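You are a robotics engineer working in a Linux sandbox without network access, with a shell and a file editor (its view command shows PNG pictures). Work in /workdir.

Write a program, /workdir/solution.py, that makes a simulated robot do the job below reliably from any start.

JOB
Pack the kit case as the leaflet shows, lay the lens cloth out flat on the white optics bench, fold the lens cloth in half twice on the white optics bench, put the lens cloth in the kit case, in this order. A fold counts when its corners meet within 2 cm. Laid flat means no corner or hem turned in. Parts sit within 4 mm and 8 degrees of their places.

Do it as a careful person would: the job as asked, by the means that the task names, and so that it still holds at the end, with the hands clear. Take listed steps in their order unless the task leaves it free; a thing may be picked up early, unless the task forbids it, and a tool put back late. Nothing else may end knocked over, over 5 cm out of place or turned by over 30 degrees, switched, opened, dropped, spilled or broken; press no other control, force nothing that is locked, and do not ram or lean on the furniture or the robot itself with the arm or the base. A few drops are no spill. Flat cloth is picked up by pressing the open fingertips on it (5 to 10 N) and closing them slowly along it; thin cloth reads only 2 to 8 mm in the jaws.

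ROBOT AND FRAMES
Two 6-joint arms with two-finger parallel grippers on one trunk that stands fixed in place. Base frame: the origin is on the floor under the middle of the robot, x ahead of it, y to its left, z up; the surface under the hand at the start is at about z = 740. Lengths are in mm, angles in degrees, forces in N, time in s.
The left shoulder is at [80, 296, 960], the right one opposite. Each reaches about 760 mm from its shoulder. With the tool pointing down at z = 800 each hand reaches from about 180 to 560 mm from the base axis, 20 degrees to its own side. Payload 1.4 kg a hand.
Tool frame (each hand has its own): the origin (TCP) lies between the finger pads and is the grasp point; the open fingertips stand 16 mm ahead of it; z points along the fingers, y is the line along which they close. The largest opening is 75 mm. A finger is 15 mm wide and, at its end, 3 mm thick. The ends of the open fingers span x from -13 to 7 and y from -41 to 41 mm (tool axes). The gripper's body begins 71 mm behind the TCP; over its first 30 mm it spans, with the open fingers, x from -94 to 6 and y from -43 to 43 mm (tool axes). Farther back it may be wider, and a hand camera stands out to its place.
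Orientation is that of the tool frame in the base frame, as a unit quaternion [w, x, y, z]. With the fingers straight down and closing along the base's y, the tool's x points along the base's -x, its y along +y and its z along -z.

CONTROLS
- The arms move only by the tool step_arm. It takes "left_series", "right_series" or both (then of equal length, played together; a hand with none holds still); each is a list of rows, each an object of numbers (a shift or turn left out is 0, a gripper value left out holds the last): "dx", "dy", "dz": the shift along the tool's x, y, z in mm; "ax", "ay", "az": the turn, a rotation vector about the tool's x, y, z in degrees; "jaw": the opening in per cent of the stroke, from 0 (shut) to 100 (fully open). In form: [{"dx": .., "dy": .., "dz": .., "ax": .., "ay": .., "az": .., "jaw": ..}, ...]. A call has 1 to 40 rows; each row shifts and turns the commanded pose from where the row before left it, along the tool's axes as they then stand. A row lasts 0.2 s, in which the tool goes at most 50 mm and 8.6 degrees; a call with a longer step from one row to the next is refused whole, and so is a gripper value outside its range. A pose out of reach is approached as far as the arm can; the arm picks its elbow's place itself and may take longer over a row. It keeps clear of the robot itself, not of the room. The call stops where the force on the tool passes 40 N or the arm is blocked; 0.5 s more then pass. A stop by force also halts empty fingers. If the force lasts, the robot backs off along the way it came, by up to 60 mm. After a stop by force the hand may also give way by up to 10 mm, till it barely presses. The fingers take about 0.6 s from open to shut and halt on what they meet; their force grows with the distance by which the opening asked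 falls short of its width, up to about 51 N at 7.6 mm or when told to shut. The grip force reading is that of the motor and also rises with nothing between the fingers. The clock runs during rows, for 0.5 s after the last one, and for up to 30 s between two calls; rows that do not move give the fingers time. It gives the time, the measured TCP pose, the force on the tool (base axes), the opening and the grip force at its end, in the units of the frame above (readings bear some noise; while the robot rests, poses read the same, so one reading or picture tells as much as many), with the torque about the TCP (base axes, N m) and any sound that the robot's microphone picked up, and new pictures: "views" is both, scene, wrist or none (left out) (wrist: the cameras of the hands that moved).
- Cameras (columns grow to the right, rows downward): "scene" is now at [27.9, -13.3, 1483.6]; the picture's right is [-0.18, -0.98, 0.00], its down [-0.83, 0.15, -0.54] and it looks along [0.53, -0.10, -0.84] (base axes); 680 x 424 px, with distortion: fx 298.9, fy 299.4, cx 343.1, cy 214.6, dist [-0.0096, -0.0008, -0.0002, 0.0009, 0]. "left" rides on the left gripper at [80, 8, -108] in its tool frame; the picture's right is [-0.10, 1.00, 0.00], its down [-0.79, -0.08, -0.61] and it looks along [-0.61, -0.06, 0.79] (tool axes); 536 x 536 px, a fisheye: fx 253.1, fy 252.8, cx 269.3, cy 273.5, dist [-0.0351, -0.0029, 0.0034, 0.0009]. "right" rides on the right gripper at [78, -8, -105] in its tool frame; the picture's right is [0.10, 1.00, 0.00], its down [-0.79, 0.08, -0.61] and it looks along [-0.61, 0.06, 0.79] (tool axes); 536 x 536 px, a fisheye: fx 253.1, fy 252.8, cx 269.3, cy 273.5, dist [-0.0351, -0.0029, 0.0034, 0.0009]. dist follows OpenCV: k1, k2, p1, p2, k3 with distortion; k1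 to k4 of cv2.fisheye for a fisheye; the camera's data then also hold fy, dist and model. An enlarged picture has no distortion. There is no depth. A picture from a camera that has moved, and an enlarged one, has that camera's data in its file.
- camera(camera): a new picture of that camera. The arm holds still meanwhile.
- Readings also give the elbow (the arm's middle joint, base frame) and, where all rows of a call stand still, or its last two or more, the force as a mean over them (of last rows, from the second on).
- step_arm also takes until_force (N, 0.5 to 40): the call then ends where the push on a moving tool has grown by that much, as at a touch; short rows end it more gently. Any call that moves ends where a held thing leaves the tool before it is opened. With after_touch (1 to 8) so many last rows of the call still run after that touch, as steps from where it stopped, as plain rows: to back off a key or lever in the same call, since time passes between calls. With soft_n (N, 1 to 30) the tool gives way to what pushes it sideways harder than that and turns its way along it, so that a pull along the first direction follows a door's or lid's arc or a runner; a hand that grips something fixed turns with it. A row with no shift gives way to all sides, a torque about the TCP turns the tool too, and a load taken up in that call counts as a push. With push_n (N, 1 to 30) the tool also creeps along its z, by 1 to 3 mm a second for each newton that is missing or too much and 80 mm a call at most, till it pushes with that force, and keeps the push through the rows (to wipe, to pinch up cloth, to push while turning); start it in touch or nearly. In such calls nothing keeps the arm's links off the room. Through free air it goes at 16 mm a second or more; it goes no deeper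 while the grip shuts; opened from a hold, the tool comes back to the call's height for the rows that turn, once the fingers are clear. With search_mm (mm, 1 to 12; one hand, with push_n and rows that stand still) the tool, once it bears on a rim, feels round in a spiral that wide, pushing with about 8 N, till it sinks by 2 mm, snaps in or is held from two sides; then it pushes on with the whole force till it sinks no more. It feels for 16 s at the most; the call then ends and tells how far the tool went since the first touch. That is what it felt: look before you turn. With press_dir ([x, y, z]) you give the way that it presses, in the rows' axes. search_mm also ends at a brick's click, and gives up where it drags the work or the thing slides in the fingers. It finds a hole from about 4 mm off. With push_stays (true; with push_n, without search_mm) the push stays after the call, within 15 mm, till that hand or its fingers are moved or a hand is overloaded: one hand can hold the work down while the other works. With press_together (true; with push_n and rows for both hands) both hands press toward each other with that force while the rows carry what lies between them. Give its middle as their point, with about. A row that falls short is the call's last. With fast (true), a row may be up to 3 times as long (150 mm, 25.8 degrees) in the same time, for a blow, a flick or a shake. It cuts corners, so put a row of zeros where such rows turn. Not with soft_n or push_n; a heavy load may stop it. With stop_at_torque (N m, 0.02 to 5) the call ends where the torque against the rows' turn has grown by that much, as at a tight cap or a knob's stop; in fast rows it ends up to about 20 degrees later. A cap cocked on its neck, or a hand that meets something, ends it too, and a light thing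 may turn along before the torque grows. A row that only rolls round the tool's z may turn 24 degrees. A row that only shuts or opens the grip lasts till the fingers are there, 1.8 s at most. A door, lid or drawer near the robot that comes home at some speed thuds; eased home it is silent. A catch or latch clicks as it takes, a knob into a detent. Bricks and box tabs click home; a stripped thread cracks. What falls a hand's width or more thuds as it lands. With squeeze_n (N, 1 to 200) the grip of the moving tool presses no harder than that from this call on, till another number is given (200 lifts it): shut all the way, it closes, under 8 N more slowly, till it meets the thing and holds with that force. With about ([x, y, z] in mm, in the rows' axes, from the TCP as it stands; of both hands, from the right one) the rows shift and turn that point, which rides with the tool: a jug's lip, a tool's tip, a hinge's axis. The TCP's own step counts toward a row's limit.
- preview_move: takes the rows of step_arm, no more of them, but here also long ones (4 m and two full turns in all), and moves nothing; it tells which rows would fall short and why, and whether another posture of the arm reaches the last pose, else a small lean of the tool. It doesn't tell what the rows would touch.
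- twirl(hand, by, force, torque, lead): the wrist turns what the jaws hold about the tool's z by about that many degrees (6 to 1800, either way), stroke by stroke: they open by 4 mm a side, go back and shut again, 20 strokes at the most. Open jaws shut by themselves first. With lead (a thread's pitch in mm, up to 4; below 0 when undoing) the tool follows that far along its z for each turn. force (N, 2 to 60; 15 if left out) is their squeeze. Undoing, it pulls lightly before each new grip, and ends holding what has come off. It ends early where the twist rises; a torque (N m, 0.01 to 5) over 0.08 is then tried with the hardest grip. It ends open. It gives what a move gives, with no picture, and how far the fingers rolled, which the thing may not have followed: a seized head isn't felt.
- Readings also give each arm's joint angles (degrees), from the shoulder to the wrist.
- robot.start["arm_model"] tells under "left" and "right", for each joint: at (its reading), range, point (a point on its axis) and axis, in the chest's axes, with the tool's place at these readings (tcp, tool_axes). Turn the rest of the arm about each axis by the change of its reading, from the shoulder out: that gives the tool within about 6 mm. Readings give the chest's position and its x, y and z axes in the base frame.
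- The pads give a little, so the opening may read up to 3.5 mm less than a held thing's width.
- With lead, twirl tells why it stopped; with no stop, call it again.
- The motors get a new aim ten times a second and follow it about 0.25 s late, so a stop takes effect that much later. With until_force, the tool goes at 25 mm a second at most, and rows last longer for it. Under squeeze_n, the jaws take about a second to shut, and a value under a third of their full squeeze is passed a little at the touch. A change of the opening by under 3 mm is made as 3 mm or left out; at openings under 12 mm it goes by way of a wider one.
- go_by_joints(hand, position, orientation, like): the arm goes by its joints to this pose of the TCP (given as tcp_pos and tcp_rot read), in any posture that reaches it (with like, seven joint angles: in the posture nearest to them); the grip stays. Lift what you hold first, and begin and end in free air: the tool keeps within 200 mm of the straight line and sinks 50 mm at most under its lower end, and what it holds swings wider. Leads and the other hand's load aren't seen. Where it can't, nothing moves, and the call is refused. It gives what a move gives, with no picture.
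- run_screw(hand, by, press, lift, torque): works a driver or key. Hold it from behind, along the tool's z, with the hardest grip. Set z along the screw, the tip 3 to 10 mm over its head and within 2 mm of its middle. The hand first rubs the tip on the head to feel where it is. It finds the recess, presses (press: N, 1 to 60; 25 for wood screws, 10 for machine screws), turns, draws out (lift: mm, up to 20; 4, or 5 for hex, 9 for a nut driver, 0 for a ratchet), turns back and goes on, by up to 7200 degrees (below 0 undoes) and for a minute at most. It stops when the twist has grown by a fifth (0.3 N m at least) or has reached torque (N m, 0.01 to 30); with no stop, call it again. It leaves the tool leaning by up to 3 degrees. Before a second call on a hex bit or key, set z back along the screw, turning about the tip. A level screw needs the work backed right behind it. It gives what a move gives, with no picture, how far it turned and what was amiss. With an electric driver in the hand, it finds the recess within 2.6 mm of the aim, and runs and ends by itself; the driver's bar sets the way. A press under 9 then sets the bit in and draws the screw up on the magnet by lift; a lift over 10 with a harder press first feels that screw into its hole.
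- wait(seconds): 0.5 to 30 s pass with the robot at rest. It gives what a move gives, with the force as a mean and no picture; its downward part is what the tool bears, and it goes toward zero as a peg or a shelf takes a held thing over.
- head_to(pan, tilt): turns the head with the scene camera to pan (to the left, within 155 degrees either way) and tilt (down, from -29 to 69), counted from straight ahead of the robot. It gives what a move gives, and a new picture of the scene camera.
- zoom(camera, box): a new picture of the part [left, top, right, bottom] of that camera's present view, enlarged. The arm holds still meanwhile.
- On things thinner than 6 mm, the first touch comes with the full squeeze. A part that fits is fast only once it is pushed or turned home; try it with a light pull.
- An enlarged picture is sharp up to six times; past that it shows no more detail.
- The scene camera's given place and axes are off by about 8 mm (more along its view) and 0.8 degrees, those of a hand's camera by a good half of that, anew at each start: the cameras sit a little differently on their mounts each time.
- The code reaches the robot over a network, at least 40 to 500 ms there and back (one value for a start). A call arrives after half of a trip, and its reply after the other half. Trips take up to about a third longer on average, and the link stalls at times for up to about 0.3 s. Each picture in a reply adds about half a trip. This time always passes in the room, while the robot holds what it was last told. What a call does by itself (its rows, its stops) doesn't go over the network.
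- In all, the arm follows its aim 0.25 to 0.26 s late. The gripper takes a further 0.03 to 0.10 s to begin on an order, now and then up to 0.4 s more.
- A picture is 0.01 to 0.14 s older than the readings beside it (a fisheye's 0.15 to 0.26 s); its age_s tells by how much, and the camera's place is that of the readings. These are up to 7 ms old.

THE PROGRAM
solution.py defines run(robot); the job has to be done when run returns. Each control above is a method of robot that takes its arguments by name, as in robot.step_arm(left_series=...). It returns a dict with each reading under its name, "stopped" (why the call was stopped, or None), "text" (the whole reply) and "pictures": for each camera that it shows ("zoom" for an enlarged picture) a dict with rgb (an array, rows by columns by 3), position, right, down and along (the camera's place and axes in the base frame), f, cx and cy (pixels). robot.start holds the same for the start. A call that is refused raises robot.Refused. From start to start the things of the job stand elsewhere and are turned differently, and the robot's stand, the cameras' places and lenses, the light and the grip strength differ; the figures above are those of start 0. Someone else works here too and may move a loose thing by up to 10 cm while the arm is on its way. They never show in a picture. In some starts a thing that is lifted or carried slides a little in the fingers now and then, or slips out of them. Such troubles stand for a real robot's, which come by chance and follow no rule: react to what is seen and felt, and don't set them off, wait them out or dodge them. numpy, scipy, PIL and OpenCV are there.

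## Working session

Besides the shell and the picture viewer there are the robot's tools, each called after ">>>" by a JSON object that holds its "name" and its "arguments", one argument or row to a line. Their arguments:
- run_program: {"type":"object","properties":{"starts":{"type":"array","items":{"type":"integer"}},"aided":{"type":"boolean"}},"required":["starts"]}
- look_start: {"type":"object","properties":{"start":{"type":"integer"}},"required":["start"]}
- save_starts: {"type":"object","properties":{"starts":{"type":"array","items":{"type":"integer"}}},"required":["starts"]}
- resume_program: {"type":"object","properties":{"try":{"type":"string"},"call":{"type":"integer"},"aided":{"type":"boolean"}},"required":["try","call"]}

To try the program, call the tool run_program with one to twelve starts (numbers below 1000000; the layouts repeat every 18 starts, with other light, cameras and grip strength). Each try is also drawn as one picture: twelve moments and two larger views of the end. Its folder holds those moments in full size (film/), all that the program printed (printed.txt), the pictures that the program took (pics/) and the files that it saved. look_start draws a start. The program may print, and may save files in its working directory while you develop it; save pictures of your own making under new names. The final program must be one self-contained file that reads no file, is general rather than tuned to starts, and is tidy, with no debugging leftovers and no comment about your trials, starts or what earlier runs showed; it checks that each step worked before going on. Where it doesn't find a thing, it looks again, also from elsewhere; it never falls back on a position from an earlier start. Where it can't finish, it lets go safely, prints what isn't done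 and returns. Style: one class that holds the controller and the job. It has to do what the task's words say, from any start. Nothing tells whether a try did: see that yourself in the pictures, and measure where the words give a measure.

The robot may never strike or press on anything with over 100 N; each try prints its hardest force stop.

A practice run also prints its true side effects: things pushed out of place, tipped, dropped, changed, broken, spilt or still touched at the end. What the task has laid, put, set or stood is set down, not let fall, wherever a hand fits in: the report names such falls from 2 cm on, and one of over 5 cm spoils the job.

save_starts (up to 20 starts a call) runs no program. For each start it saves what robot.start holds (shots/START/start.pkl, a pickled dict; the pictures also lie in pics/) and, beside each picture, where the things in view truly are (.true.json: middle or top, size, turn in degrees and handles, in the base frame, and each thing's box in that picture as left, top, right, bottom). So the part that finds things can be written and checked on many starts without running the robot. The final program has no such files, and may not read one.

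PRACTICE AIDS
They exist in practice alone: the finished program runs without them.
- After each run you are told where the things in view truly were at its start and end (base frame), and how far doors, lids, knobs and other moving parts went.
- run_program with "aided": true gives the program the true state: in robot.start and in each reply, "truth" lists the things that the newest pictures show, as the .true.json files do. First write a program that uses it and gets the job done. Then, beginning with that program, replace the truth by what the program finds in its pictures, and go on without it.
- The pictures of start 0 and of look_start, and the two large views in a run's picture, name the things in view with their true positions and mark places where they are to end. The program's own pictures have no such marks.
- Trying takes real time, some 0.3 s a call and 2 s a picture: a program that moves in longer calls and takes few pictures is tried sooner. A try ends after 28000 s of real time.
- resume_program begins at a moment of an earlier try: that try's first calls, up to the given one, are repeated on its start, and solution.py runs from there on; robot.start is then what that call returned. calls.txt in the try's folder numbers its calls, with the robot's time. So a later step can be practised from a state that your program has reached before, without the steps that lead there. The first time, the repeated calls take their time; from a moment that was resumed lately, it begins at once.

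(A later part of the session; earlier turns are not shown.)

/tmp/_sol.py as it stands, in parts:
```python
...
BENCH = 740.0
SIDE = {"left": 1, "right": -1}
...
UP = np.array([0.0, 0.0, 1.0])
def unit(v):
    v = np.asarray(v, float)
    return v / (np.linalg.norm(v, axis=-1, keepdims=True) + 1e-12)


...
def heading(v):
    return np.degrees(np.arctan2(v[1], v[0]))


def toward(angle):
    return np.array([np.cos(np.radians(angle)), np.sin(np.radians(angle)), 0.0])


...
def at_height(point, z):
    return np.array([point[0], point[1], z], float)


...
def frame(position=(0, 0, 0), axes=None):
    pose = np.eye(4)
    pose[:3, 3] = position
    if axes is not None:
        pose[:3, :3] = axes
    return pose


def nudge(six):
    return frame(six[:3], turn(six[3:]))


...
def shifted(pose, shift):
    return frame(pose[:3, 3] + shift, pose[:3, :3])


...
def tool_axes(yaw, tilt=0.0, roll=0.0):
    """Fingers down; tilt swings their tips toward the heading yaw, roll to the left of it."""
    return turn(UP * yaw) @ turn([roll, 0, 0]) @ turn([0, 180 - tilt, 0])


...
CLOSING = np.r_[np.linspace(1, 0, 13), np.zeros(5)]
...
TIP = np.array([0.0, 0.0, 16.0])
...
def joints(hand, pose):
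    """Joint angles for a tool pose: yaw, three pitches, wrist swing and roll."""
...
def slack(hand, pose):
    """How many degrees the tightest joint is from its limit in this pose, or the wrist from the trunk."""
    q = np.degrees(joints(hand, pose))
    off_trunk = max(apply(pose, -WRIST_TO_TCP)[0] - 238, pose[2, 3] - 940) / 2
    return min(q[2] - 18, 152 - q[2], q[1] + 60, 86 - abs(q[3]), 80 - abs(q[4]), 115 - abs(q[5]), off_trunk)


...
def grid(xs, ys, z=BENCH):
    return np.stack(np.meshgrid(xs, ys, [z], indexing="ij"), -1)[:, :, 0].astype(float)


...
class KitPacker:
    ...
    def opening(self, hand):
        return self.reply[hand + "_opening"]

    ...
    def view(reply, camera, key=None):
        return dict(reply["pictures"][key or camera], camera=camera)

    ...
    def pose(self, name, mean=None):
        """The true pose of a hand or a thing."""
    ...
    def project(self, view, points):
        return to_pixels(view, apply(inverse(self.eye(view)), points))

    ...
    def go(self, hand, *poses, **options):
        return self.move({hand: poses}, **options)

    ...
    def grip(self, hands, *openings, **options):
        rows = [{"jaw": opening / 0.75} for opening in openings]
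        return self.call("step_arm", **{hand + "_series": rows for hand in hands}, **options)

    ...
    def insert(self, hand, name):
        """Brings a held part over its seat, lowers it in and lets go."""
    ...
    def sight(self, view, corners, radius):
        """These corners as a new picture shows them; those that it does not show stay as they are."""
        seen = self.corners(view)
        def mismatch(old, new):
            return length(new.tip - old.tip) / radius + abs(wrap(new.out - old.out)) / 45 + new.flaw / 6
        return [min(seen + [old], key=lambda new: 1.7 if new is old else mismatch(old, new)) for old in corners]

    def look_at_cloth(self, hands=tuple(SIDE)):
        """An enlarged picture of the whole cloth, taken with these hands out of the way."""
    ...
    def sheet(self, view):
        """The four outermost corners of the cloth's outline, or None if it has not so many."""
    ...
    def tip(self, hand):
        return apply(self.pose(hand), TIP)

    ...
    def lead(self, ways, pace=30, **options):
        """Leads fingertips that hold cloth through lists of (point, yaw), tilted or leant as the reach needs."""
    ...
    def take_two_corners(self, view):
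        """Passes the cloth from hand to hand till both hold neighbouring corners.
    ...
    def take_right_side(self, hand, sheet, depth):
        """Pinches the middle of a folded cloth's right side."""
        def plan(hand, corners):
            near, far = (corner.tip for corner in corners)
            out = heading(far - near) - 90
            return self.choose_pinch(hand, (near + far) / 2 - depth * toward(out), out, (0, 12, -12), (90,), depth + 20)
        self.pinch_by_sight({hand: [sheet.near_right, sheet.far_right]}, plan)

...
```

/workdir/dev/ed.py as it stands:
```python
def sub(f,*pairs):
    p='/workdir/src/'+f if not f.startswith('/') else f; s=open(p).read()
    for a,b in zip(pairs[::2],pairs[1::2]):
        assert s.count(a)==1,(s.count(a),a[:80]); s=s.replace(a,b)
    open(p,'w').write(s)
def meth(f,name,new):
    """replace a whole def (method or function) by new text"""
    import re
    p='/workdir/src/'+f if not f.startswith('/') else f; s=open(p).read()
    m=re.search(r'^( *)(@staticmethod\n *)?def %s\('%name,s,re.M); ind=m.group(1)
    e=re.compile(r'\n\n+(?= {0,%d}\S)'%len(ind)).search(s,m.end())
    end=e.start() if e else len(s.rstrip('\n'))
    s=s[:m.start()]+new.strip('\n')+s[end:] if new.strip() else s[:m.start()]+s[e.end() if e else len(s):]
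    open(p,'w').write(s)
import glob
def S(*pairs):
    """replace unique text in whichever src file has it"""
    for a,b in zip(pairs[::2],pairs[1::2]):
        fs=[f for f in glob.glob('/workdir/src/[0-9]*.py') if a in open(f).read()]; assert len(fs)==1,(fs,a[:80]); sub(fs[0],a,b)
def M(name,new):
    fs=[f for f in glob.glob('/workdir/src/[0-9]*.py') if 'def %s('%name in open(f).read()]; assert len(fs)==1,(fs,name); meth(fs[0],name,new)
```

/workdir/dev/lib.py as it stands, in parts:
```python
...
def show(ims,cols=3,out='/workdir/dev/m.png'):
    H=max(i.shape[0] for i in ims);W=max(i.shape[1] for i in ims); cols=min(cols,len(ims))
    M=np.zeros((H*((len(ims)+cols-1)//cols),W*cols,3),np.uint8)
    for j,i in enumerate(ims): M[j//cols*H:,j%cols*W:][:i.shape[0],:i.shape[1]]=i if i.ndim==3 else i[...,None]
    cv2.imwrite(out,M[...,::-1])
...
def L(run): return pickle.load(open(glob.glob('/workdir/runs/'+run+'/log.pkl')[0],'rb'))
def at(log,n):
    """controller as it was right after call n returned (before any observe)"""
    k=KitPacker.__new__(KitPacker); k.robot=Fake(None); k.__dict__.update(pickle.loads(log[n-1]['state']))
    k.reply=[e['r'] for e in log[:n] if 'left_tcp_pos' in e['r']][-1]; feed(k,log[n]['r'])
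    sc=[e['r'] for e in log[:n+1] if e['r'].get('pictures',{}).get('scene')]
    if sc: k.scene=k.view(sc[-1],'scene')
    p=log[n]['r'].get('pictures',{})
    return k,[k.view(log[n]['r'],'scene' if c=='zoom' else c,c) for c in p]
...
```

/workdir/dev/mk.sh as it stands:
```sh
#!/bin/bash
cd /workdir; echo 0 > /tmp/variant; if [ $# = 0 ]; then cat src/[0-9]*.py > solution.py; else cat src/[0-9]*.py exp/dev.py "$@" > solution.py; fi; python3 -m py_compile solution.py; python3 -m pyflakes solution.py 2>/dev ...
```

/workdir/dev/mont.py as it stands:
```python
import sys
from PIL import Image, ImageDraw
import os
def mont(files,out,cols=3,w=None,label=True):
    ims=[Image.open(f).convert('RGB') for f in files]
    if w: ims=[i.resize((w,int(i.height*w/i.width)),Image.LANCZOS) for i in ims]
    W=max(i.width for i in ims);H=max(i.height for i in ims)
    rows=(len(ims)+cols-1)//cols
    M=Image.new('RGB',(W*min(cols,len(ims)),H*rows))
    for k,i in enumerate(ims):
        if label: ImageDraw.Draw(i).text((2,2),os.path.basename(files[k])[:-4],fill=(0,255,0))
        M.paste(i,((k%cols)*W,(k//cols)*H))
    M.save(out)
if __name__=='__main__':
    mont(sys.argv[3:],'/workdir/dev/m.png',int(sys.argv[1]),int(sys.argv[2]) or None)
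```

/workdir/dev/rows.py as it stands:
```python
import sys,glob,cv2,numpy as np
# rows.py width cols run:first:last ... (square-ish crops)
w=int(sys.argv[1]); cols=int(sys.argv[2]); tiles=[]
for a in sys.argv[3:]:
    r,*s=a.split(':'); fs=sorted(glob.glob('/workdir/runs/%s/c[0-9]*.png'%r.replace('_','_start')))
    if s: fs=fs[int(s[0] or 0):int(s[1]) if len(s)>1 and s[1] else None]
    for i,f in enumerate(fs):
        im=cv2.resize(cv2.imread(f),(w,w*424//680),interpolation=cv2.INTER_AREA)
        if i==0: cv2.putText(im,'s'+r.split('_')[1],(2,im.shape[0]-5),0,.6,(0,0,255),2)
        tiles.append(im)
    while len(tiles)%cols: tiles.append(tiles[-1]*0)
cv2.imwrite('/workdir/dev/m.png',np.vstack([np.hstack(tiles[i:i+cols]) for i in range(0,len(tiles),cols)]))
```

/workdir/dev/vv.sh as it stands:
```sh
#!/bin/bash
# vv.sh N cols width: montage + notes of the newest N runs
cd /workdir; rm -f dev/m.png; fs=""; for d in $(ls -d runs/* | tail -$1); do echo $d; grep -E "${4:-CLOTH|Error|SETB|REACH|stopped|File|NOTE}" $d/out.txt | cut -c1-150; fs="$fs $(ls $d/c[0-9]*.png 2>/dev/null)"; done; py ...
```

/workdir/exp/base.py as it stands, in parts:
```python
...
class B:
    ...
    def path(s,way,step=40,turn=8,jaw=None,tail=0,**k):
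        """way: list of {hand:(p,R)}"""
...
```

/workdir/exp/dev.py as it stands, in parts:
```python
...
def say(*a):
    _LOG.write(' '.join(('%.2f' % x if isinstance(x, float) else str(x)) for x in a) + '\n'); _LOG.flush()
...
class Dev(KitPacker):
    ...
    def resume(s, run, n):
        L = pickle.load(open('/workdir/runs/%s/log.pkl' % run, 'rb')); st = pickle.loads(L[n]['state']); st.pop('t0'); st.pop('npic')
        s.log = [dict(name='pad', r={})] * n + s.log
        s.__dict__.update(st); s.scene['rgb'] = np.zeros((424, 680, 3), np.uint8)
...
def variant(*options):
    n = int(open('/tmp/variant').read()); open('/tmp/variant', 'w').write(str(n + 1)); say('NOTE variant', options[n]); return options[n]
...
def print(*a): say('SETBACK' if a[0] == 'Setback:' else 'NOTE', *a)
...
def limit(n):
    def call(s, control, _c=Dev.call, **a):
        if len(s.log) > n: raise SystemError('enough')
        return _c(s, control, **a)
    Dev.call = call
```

View /workdir/dev/m.png

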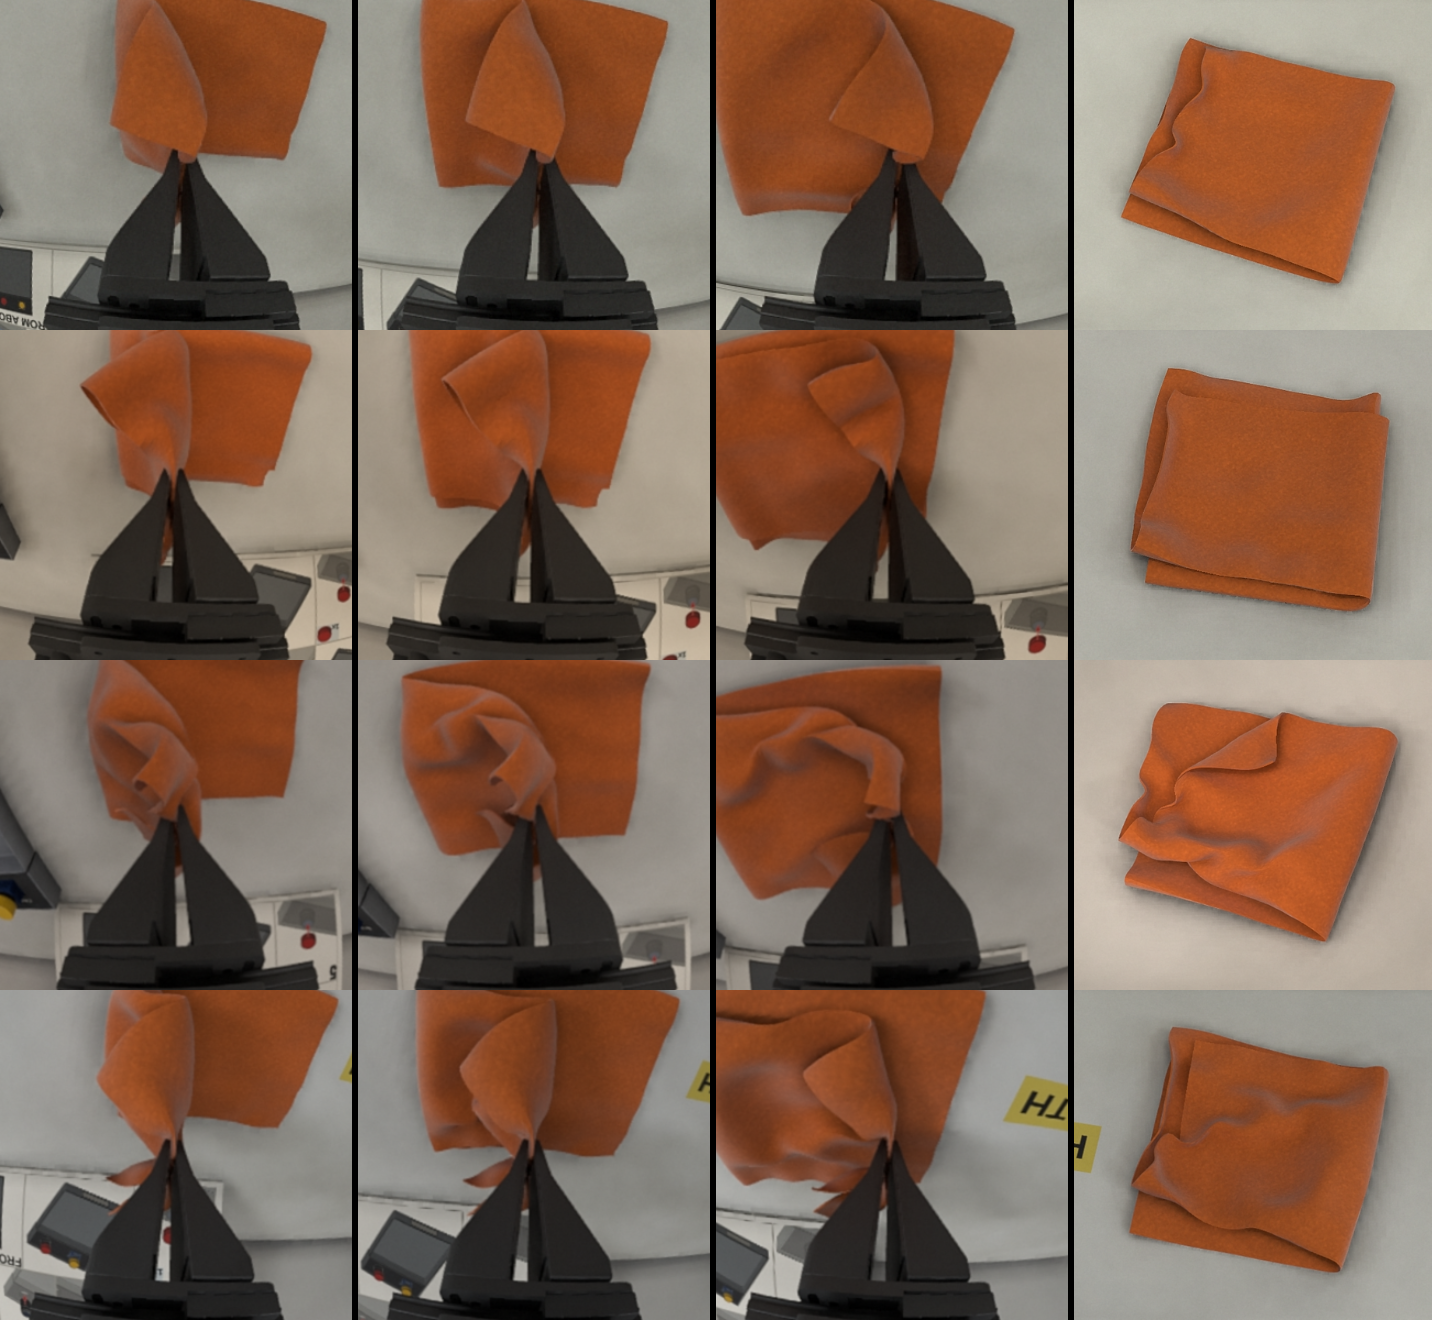

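```bash
cd /workdir
python3 - <<'E'
import sys; sys.path.insert(0,'dev')
from ed import *
S('''return 0.5 < self.opening(hand) < 20 and self.reply[hand + "_grip_force"] > 10''','''return 0.9 < self.opening(hand) < 15 and self.reply[hand + "_grip_force"] > 2''')
S('''            for hand, (row, share) in itertools.product(poses, enumerate(CLOSING)):
''','''            shares = np.r_[np.linspace(1, 0, int(span / 3.9) + 1), np.zeros(5)]
            for hand, (row, share) in itertools.product(poses, enumerate(shares)):
''','(len(CLOSING) - 1 - row)','(len(shares) - 1 - row)','span * CLOSING','span * shares','CLOSING = np.r_[np.linspace(1, 0, 13), np.zeros(5)]\n','')
S('''through lists of (point, yaw), tilted''','''through lists of (point, yaw, roll), tilted''','for point, yaw in way:','for point, yaw, *roll in way:','tool_axes(yaw, tilt)) @ frame(-TIP) for tilt in range(6','tool_axes(yaw, tilt, *roll)) @ frame(-TIP) for tilt in range(6')
E
cat > exp/e33.py <<'E'
def fold2(self,sheet,last):
    hand='left'
    self.take_right_side(hand, sheet, 35)
    start, right = self.tip(hand), unit(sheet.near_right.tip - sheet.near_left.tip)
    self.lead({hand: [(start + shift, heading(right) + 90) for shift in (10 * UP, 10 * right + 110 * UP)]}, pace=15)
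    ends = [corner._replace(tip=corner.tip + 57 * right) for corner in (sheet.far_left, sheet.near_left)]
    for way in (((160, 125,-30), (110, 100,-65)), ((72, 62,-65),), last):
        middle, ahead = (ends[0].tip + ends[1].tip) / 2, heading(ends[0].tip - ends[1].tip)
        self.lead({hand: [(at_height(middle + short * toward(ahead - 90), BENCH + z), ahead, roll) for short, z, roll in way]}, pace=16, rest=1, views="wrist")
        v=self.view(self.reply, hand); new = self.sight(v, ends, 40); say('NOTE ends',*[(c.tip[:2],c is not o) for c,o in zip(new,ends)]); ends=new; self.wf(v)
    self.cl('held',self.tip(hand)-[0,50,20],110)
    p=self.pose(hand); self.grip([hand],8,16)
    self.go(hand,shifted(p,45*toward(ahead+90)+12*UP),shifted(p,70*toward(ahead+90)+60*UP),pace=12,relative=True)
def main(k):
    k.resume('056_start10',197)
    last=variant(((48,30,-62),(32,15,-58)),((46,40,-65),))
    v=KitPacker.look_at_cloth(k); fold2(k,k.sheet(v),last)
    k.look_at_cloth()
E
dev/mk.sh exp/e33.py
```

```text
(no output)
```

>>> {"name": "resume_program", "arguments": {
  "try": "056_start10",
  "call": 197,
  "aided": true
}}

```text
start 10: the program ran to its end; ended at 474 s after 18 calls; force stops 0; side effects: none; picture: runs/061_start10/film.png
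truly, at the start (base frame, mm): vision camera middle [395.0, 115.0, 765.0], turned 153.0 degrees; camera lens middle [563.0, 64.0, 765.0], turned 145.0 degrees; dust cap middle [386.0, -39.0, 748.0], turned 63.0 degrees; lens cap middle [534.0, 147.0, 748.0], turned 178.0 degrees; lens cloth middle [489.0, 440.0, 756.0], its own corners [[441.0, 500.0, 741.0], [512.0, 438.0, 741.0], [606.0, 343.0, 741.0], [467.0, 455.0, 776.0]], 21% lying open; white optics bench top [555.0, 120.0, 740.0], turned -90.0 degrees; kit case top [410.0, -205.0, 744.0], turned -90.0 degrees; kit case middle [448.0, -205.0, 757.0], turned -90.0 degrees; leaflet middle [735.0, 81.0, 873.0], turned -95.0 degrees
truly, at the end (base frame, mm): vision camera middle [556.0, -151.0, 769.0], turned 90.0 degrees; camera lens middle [556.0, -259.0, 769.0], turned 115.0 degrees; dust cap middle [556.0, -151.0, 798.0], turned 33.0 degrees; lens cap middle [556.0, -259.0, 796.0], turned 134.0 degrees; lens cloth middle [420.0, 138.0, 745.0], its own corners [[486.0, 203.0, 741.0], [493.0, 194.0, 745.0], [495.0, 200.0, 742.0], [494.0, 204.0, 741.0]], 26% lying open; white optics bench top [555.0, 120.0, 740.0], turned -90.0 degrees; kit case top [410.0, -205.0, 744.0], turned -90.0 degrees
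```

>>> {"name": "resume_program", "arguments": {
  "try": "056_start10",
  "call": 197,
  "aided": true
}}

```text
start 10: the program ran to its end; ended at 473 s after 18 calls; force stops 0; side effects: none; picture: runs/062_start10/film.png
truly, at the start (base frame, mm): vision camera middle [395.0, 115.0, 765.0], turned 153.0 degrees; camera lens middle [563.0, 64.0, 765.0], turned 145.0 degrees; dust cap middle [386.0, -39.0, 748.0], turned 63.0 degrees; lens cap middle [534.0, 147.0, 748.0], turned 178.0 degrees; lens cloth middle [489.0, 440.0, 756.0], its own corners [[441.0, 500.0, 741.0], [512.0, 438.0, 741.0], [606.0, 343.0, 741.0], [467.0, 455.0, 776.0]], 21% lying open; white optics bench top [555.0, 120.0, 740.0], turned -90.0 degrees; kit case top [410.0, -205.0, 744.0], turned -90.0 degrees; kit case middle [448.0, -205.0, 757.0], turned -90.0 degrees; leaflet middle [735.0, 81.0, 873.0], turned -95.0 degrees
truly, at the end (base frame, mm): vision camera middle [556.0, -151.0, 769.0], turned 90.0 degrees; camera lens middle [556.0, -259.0, 769.0], turned 115.0 degrees; dust cap middle [556.0, -151.0, 798.0], turned 33.0 degrees; lens cap middle [556.0, -259.0, 796.0], turned 134.0 degrees; lens cloth middle [419.0, 137.0, 745.0], its own corners [[487.0, 203.0, 741.0], [492.0, 191.0, 745.0], [490.0, 200.0, 744.0], [495.0, 203.0, 741.0]], 26% lying open; white optics bench top [555.0, 120.0, 740.0], turned -90.0 degrees; kit case top [410.0, -205.0, 744.0], turned -90.0 degrees
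```

```bash
cd /workdir && dev/vv.sh 2 5 380
```

```text
runs/061_start10
NOTE variant ((48, 30, -62), (32, 15, -58))
NOTE pinch 205 l [417   3 743] yaw 1 tilt 3 op 4.2
NOTE ends (array([497.9, 212.1]), True) (array([362.2, 215.3]), False)
NOTE ends (array([499. , 211.7]), True) (array([359.2, 217. ]), True)
NOTE ends (array([499. , 211.7]), False) (array([360.2, 218.5]), True)
CLOTH 210 held [[497, 207, 742], [496, 182, 779], [501, 185, 783], [505, 208, 743]] 0.25 790.00 sides [45.  7. 46.  8.] 
CLOTH 215 open 0.26 sides [12  7  4  8] z [1 5 2 1] seen [136 149 155 145] 9.4 [0 2 4 3] x 347..509
runs/062_start10
NOTE variant ((46, 40, -65),)
NOTE pinch 205 l [419   3 741] yaw 1 tilt 3 op 4.6
NOTE ends (array([497.9, 211.4]), True) (array([362.2, 215.3]), False)
NOTE ends (array([498.5, 211.6]), True) (array([360.2, 217.3]), True)
NOTE ends (array([495.2, 213.1]), True) (array([360.1, 218.3]), True)
CLOTH 210 held [[498, 207, 742], [496, 169, 791], [501, 171, 794], [506, 207, 743]] 0.26 804.00 sides [62.  6. 63.  8.] 
CLOTH 215 open 0.26 sides [14  9  7  8] z [1 5 4 1] seen [148 146 154 148] 10.2 [10  0  3  2] x 346..508
```

View /workdir/dev/m.png

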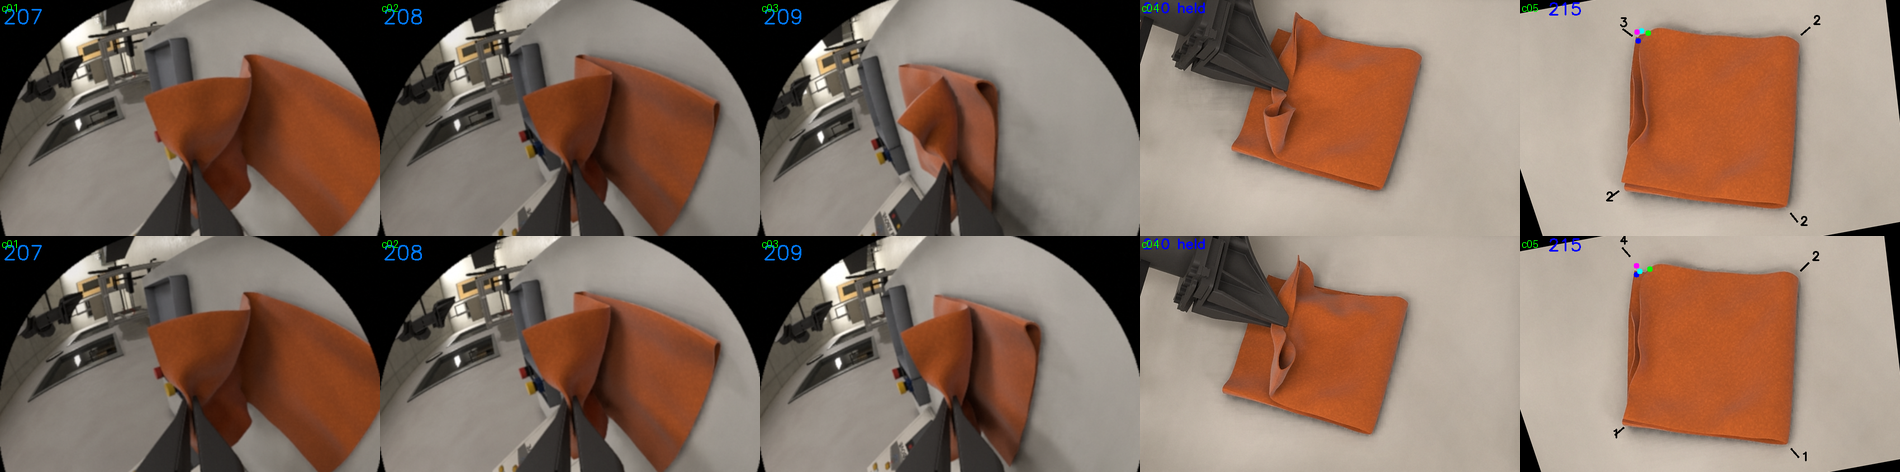

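```bash
cd /workdir; python3 dev/rows.py 320 6 056_5:9:15 056_6:6:8 056_9:2:4 056_9:7:10 056_13:5:9; python3 - <<'E'
import cv2,numpy as np
m=cv2.imread('/workdir/dev/m.png'); h=m.shape[0]//5; T=[m[r*h:(r+1)*h,c*320:(c+1)*320] for r in range(5) for c in range(6)]; T=[t[:,30:290] for t in T if t.max()>0]; T+=[T[0]*0]
cv2.imwrite('/workdir/dev/m.png',np.vstack([np.hstack(T[i:i+6]) for i in (0,6,12)]))
E
grep -E "^(2[01][0-9]) " runs/056_start5/out.txt | grep -v -E "zoom|head" | cut -c1-120 | sed -n 14,26p
```

```text
208 t419/726 r [ 275.4 -106.1  757.5] yaw 84 tilt 3 F [1 0 2] op 47.8    
209 t420/728 l [297.2 153.  756.6] yaw -96 tilt 3 F [ 1 -2  8] op 47.8    
209 t420/728 r [ 276.  -107.   756.7] yaw 84 tilt 3 F [-2 -1 18] op 47.8    
210 t425/741 l [315.7 152.3 758.1] yaw -96 tilt 3 F [-4  3  2] op 1.0 squee=200   
210 t425/741 r [ 289.3 -109.1  757.1] yaw 84 tilt 2 F [-2  0 11] op 2.5 squee=200   
211 t426/745 l [314.1 155.1 803.2] yaw -95 tilt 5 F [-2  0  0] op 0.0   stopped in row 2 (left hand): the held thing lef
211 t426/745 r [ 287.4 -113.   789.3] yaw 84 tilt 5 F [-1  0  0] op 1.9   stopped in row 2 (left hand): the held thing l
212 t427/747 r [ 286.7 -113.1  781.3] yaw 84 tilt 6 F [0 1 0] op 1.9    
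213 t428/750 r [ 286.2 -113.6  780.7] yaw 84 tilt 6 F [0 0 0] op 29.9    
214 t429/752 r [ 284.9 -114.9  847.3] yaw 84 tilt 6 F [-1  0 -1] op 29.9    
215 t430/752 l [314.  154.7 803.3] yaw -96 tilt 5 F [0 0 0] op 52.4    
216 t432/753 l [314.  155.7 867.6] yaw -96 tilt 5 F [-1  0 -1] op 52.4    
217 t433/754 r [ 285.1 -114.4  848.2] yaw 84 tilt 6 F [0 0 0] op 51.8    
```

View /workdir/dev/m.png

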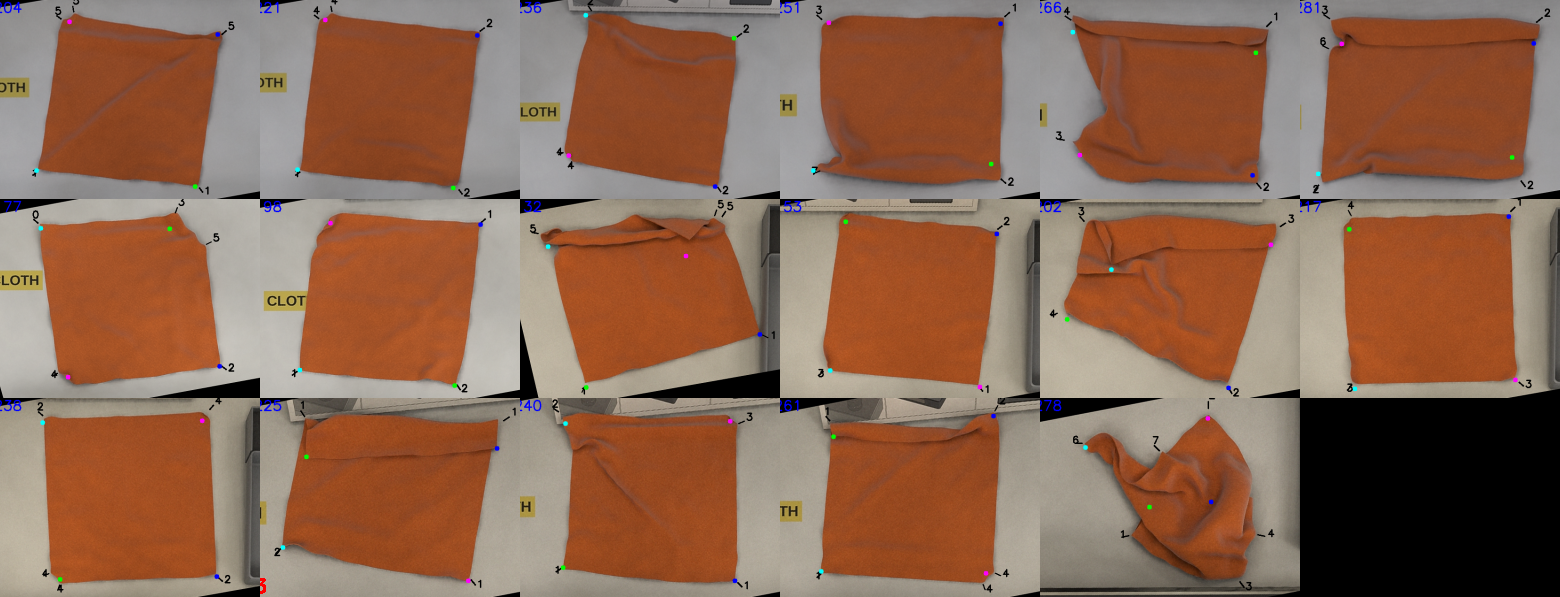

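```bash
cd /workdir && cat >> exp/dev.py <<'E'
def stepwise(parts=(0,4,8,20)):
    def play(s, steps, openings, _p=Dev.play, **o):
        if 'squeeze_n' not in o: return _p(s, steps, openings, **o)
        for a,b in zip(parts,parts[1:]):
            for h in steps: s.w(h,'row%d'%a,60)
            r=_p(s,{h:v[a:b] for h,v in steps.items()},openings[a:b],**o)
        for h in steps: s.w(h,'op%.1f'%r[h+'_opening'],60)
        return r
    Dev.play=play
E
cat > exp/e34.py <<'E'
stepwise(); 
def main(k):
    run,n=variant(('056_start0',102),('056_start4',113)); k.resume(run,n); limit(n+15)
    v=k.look_at_cloth(); 
    k.take_two_corners(v)
E
dev/mk.sh exp/e34.py; python3 - <<'E'
import sys; sys.path.insert(0,'dev')
from lib import *
log=L('056_start15'); ims=[]
k,vs=at(log,173)
for v in vs[:1]+[k.scene]:
    im=v['rgb'].copy()
    for x in (150,180,210):
        for z,c in ((740,(255,0,0)),(900,(0,255,0))):
            for u in k.project(v,grid([x],np.arange(-300,301,20),z)[0]): cv2.circle(im,tuple(u.astype(int).tolist()),1,c,-1)
    ims.append(im)
show(ims,2,'/workdir/dev/n.png')
E
```

```text
(no output)
```

>>> {"name": "resume_program", "arguments": {
  "try": "056_start0",
  "call": 102,
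  "aided": true
}}

```text
start 0: the program ran to its end; ended at 238 s after 15 calls; force stops 0; side effects: none; picture: runs/063_start0/film.png
truly, at the start (base frame, mm): vision camera middle [560.0, 79.0, 765.0], turned -160.0 degrees; camera lens middle [351.0, 141.0, 765.0], turned 131.0 degrees; dust cap middle [464.0, 131.0, 748.0], turned 33.0 degrees; lens cap middle [443.0, -41.0, 748.0], turned -111.0 degrees; lens cloth middle [498.0, 399.0, 759.0], its own corners [[455.0, 454.0, 741.0], [518.0, 403.0, 741.0], [588.0, 308.0, 741.0], [580.0, 405.0, 742.0]], 20% lying open; white optics bench top [555.0, 120.0, 740.0], turned -90.0 degrees; kit case top [410.0, -205.0, 744.0], turned -90.0 degrees; kit case middle [448.0, -205.0, 757.0], turned -90.0 degrees; leaflet middle [717.0, 151.0, 873.0], turned -95.0 degrees
truly, at the end (base frame, mm): vision camera middle [556.0, -152.0, 769.0], turned 180.0 degrees; camera lens middle [556.0, -259.0, 769.0], turned 71.0 degrees; dust cap middle [556.0, -152.0, 798.0], turned 3.0 degrees; lens cap middle [556.0, -259.0, 796.0], turned -170.0 degrees; lens cloth middle [497.0, 399.0, 758.0], its own corners [[455.0, 450.0, 741.0], [518.0, 403.0, 741.0], [588.0, 308.0, 741.0], [580.0, 405.0, 742.0]], 21% lying open; white optics bench top [555.0, 120.0, 740.0], turned -90.0 degrees; kit case top [410.0, -205.0, 744.0], turned -90.0 degrees; leaflet middle [717.0, 151.0, 873.0], turned -95.0 degrees
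```

>>> {"name": "resume_program", "arguments": {
  "try": "056_start4",
  "call": 113,
  "aided": true
}}

```text
start 4: the program ran to its end; ended at 259 s after 15 calls; force stops 0; side effects: none; picture: runs/064_start4/film.png
truly, at the start (base frame, mm): vision camera middle [477.0, -101.0, 765.0], turned 147.0 degrees; camera lens middle [536.0, 35.0, 765.0], turned -97.0 degrees; dust cap middle [482.0, 60.0, 748.0], turned -76.0 degrees; lens cap middle [574.0, -24.0, 748.0], turned 88.0 degrees; lens cloth middle [486.0, 295.0, 760.0], its own corners [[434.0, 344.0, 741.0], [494.0, 303.0, 741.0], [594.0, 205.0, 741.0], [458.0, 271.0, 774.0]], 19% lying open; white optics bench top [555.0, 70.0, 740.0], turned -90.0 degrees; kit case top [410.0, -255.0, 744.0], turned -90.0 degrees; kit case middle [448.0, -255.0, 757.0], turned -90.0 degrees
truly, at the end (base frame, mm): vision camera middle [556.0, -201.0, 769.0], turned 90.0 degrees; camera lens middle [556.0, -309.0, 769.0], turned -127.0 degrees; dust cap middle [556.0, -201.0, 798.0], turned -108.0 degrees; lens cap middle [556.0, -309.0, 796.0], turned 53.0 degrees; lens cloth middle [486.0, 295.0, 760.0], its own corners [[434.0, 344.0, 741.0], [494.0, 303.0, 741.0], [594.0, 205.0, 741.0], [458.0, 270.0, 774.0]], 19% lying open; white optics bench top [555.0, 70.0, 740.0], turned -90.0 degrees; kit case top [410.0, -255.0, 744.0], turned -90.0 degrees; leaflet middle [749.0, 117.0, 873.0], turned -90.0 degrees; kit case middle [448.0, -255.0, 757.0], turned -90.0 degrees
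```

```bash
cd /workdir && dev/vv.sh 2 5 380 "squee"
```

```text
runs/063_start0
110 t230/13 l [488.4 509.9 754. ] yaw -6 tilt 4 F [1 1 7] op 36.0 squee=200   
112 t232/15 l [489.4 512.3 753.2] yaw -6 tilt 4 F [1 2 6] op 20.4 squee=200   
114 t235/18 l [485.  492.6 755.7] yaw -6 tilt 4 F [0 0 0] op 0.0 squee=200   
    if 'squeeze_n' not in o: return _p(s, steps, openings, **o)
runs/064_start4
121 t251/14 l [495.6 406.6 754.9] yaw -13 tilt 3 F [2 1 7] op 35.8 squee=200   
123 t253/16 l [496.6 409.3 754.3] yaw -13 tilt 1 F [2 2 5] op 20.3 squee=200   
125 t256/19 l [491.1 392.5 755.9] yaw -12 tilt 2 F [ 0 -1 -1] op 0.0 squee=200   
    if 'squeeze_n' not in o: return _p(s, steps, openings, **o)
```

View /workdir/dev/m.png

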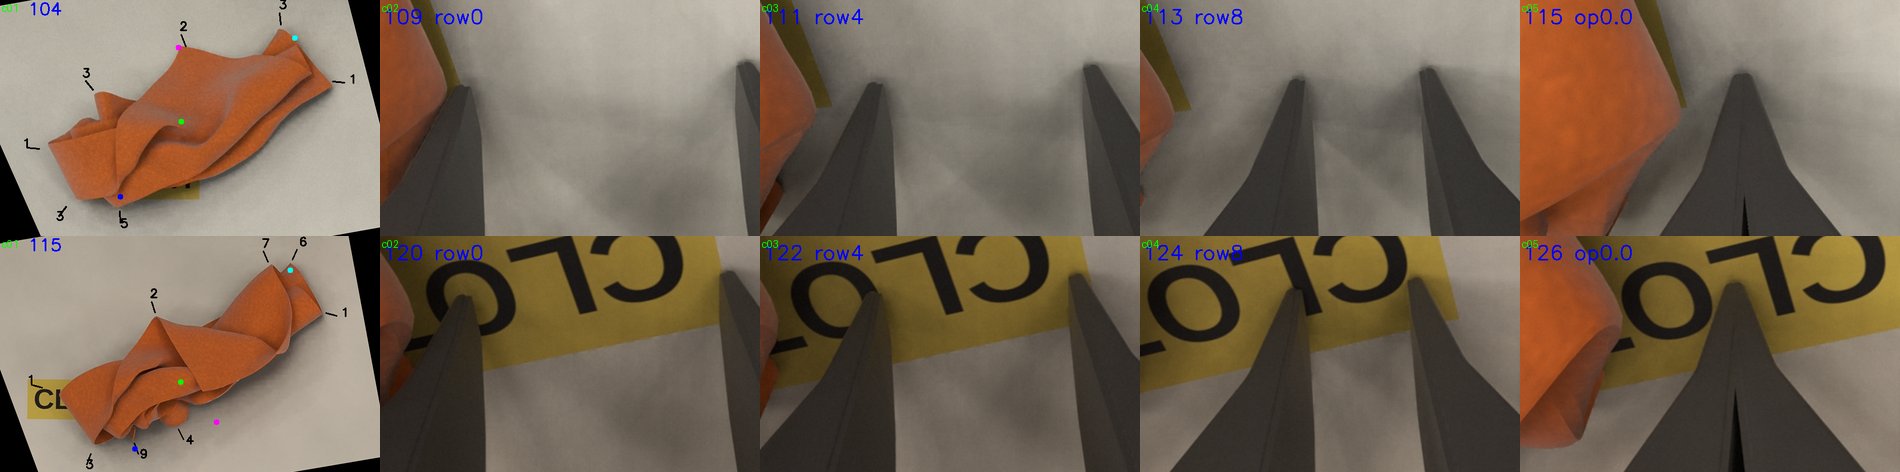

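View /workdir/dev/n.png

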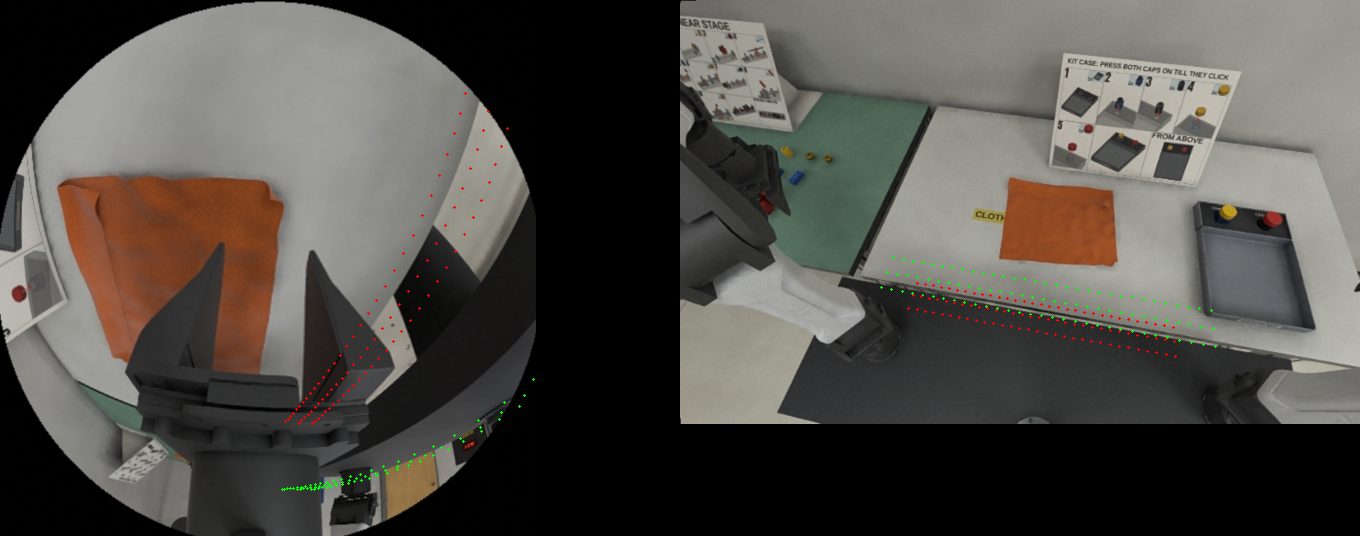

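```bash
cd /workdir
python3 - <<'E'
import sys; sys.path.insert(0,'dev')
from lib import *
for s,n in ((0,232),(6,222),(9,239),(16,275),(17,140),(5,143)):
    log=L('056_start%d'%s); r=log[n]['r']; k,_=at(log,n); k.__dict__.update(pickle.loads(log[n-1]['state']))
    print(s,n,[(a[:70],str(b)[:60]) for a,b in r.items() if 'reach' in a],(r['stopped'] or '')[:90])
    for h in SIDE:
        rows=log[n]['args'].get(h+'_series')
        if not rows: continue
        p=k.aim[h]; Q=[]
        for w in rows: p=p@nudge(np.array([w[x] for x in('dx','dy','dz','ax','ay','az')])); Q.append(p)
        i=int(np.argmin([slack(h,q) for q in Q])); print('  ',h[0],'end',Q[-1][:3,3].round(),'yaw',round(heading(Q[-1][:3,1])-90),'worst',i,len(Q),round(slack(h,Q[i])),np.degrees(joints(h,Q[i])).round())
E
```

```text
0 232 [('left hand out of reach, approached as far as the arm can', 'row 16 (row 16: the arm would meet the other arm; short by 8')] out of reach
   l end [326. 253. 816.] yaw -84 worst 0 19 4 [43.  5. 86. 82.  4. 20.]
   r end [354.  15. 813.] yaw -263 worst 0 19 5 [-38.   2.  90.  81.  -2. -15.]
6 222 [('left hand out of reach, approached as far as the arm can', 'row 16 (row 16: the arm would meet the other arm; short by 4')] out of reach
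   l end [307.  79. 816.] yaw -90 worst 0 19 3 [41.  5. 87. 83.  3. 18.]
   r end [ 303. -157.  813.] yaw 86 worst 0 19 4 [-41.   4.  87.  82.  -3. -15.]
9 239 [('right hand out of reach, approached as far as the arm can', 'row 16 (row 16: the arm would meet the other arm; short by 7')] out of reach
   l end [299. 120. 812.] yaw -87 worst 0 19 3 [44.  3. 89. 83. -0. 21.]
   r end [ 315. -132.  815.] yaw -267 worst 0 19 3 [-39.   4.  88.  83.  -4. -17.]
16 275 [] stopped in row 17 (left hand): the arm was blocked (arm near the other arm); the commanded
   l end [312. 131. 813.] yaw -88 worst 0 19 5 [46.  3. 89. 81. -1. 25.]
   r end [326. -98. 813.] yaw -263 worst 0 19 3 [-40.   0.  91.  83.  -3. -21.]
17 140 [('left hand out of reach, approached as far as the arm can', 'row 3 (row 3: the arm would meet the other arm; short by 4.0')] out of reach
   l end [366. -44. 816.] yaw -62 worst 3 4 9 [-49.  58.  42.  77.  -2.  13.]
   r end [ 383. -172.  863.] yaw 2 worst 3 4 20 [20. 27. 83. 66. -2. 18.]
5 143 [('right hand out of reach, approached as far as the arm can', 'row 1 (row 1: the arm would meet the other arm; short by 22.')] out of reach
   l end [403. 236. 866.] yaw -59 worst 1 2 25 [-14.  22.  91.  61.  -4.  45.]
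   r end [340.  53. 811.] yaw -256 worst 1 2 9 [ 54.  55.  48.  77.   5. -50.]
```

```bash
cd /workdir && python3 dev/rows.py 240 8 056_12:2:18 056_0:2:9 056_16:7:14
```

```text
(no output)
```

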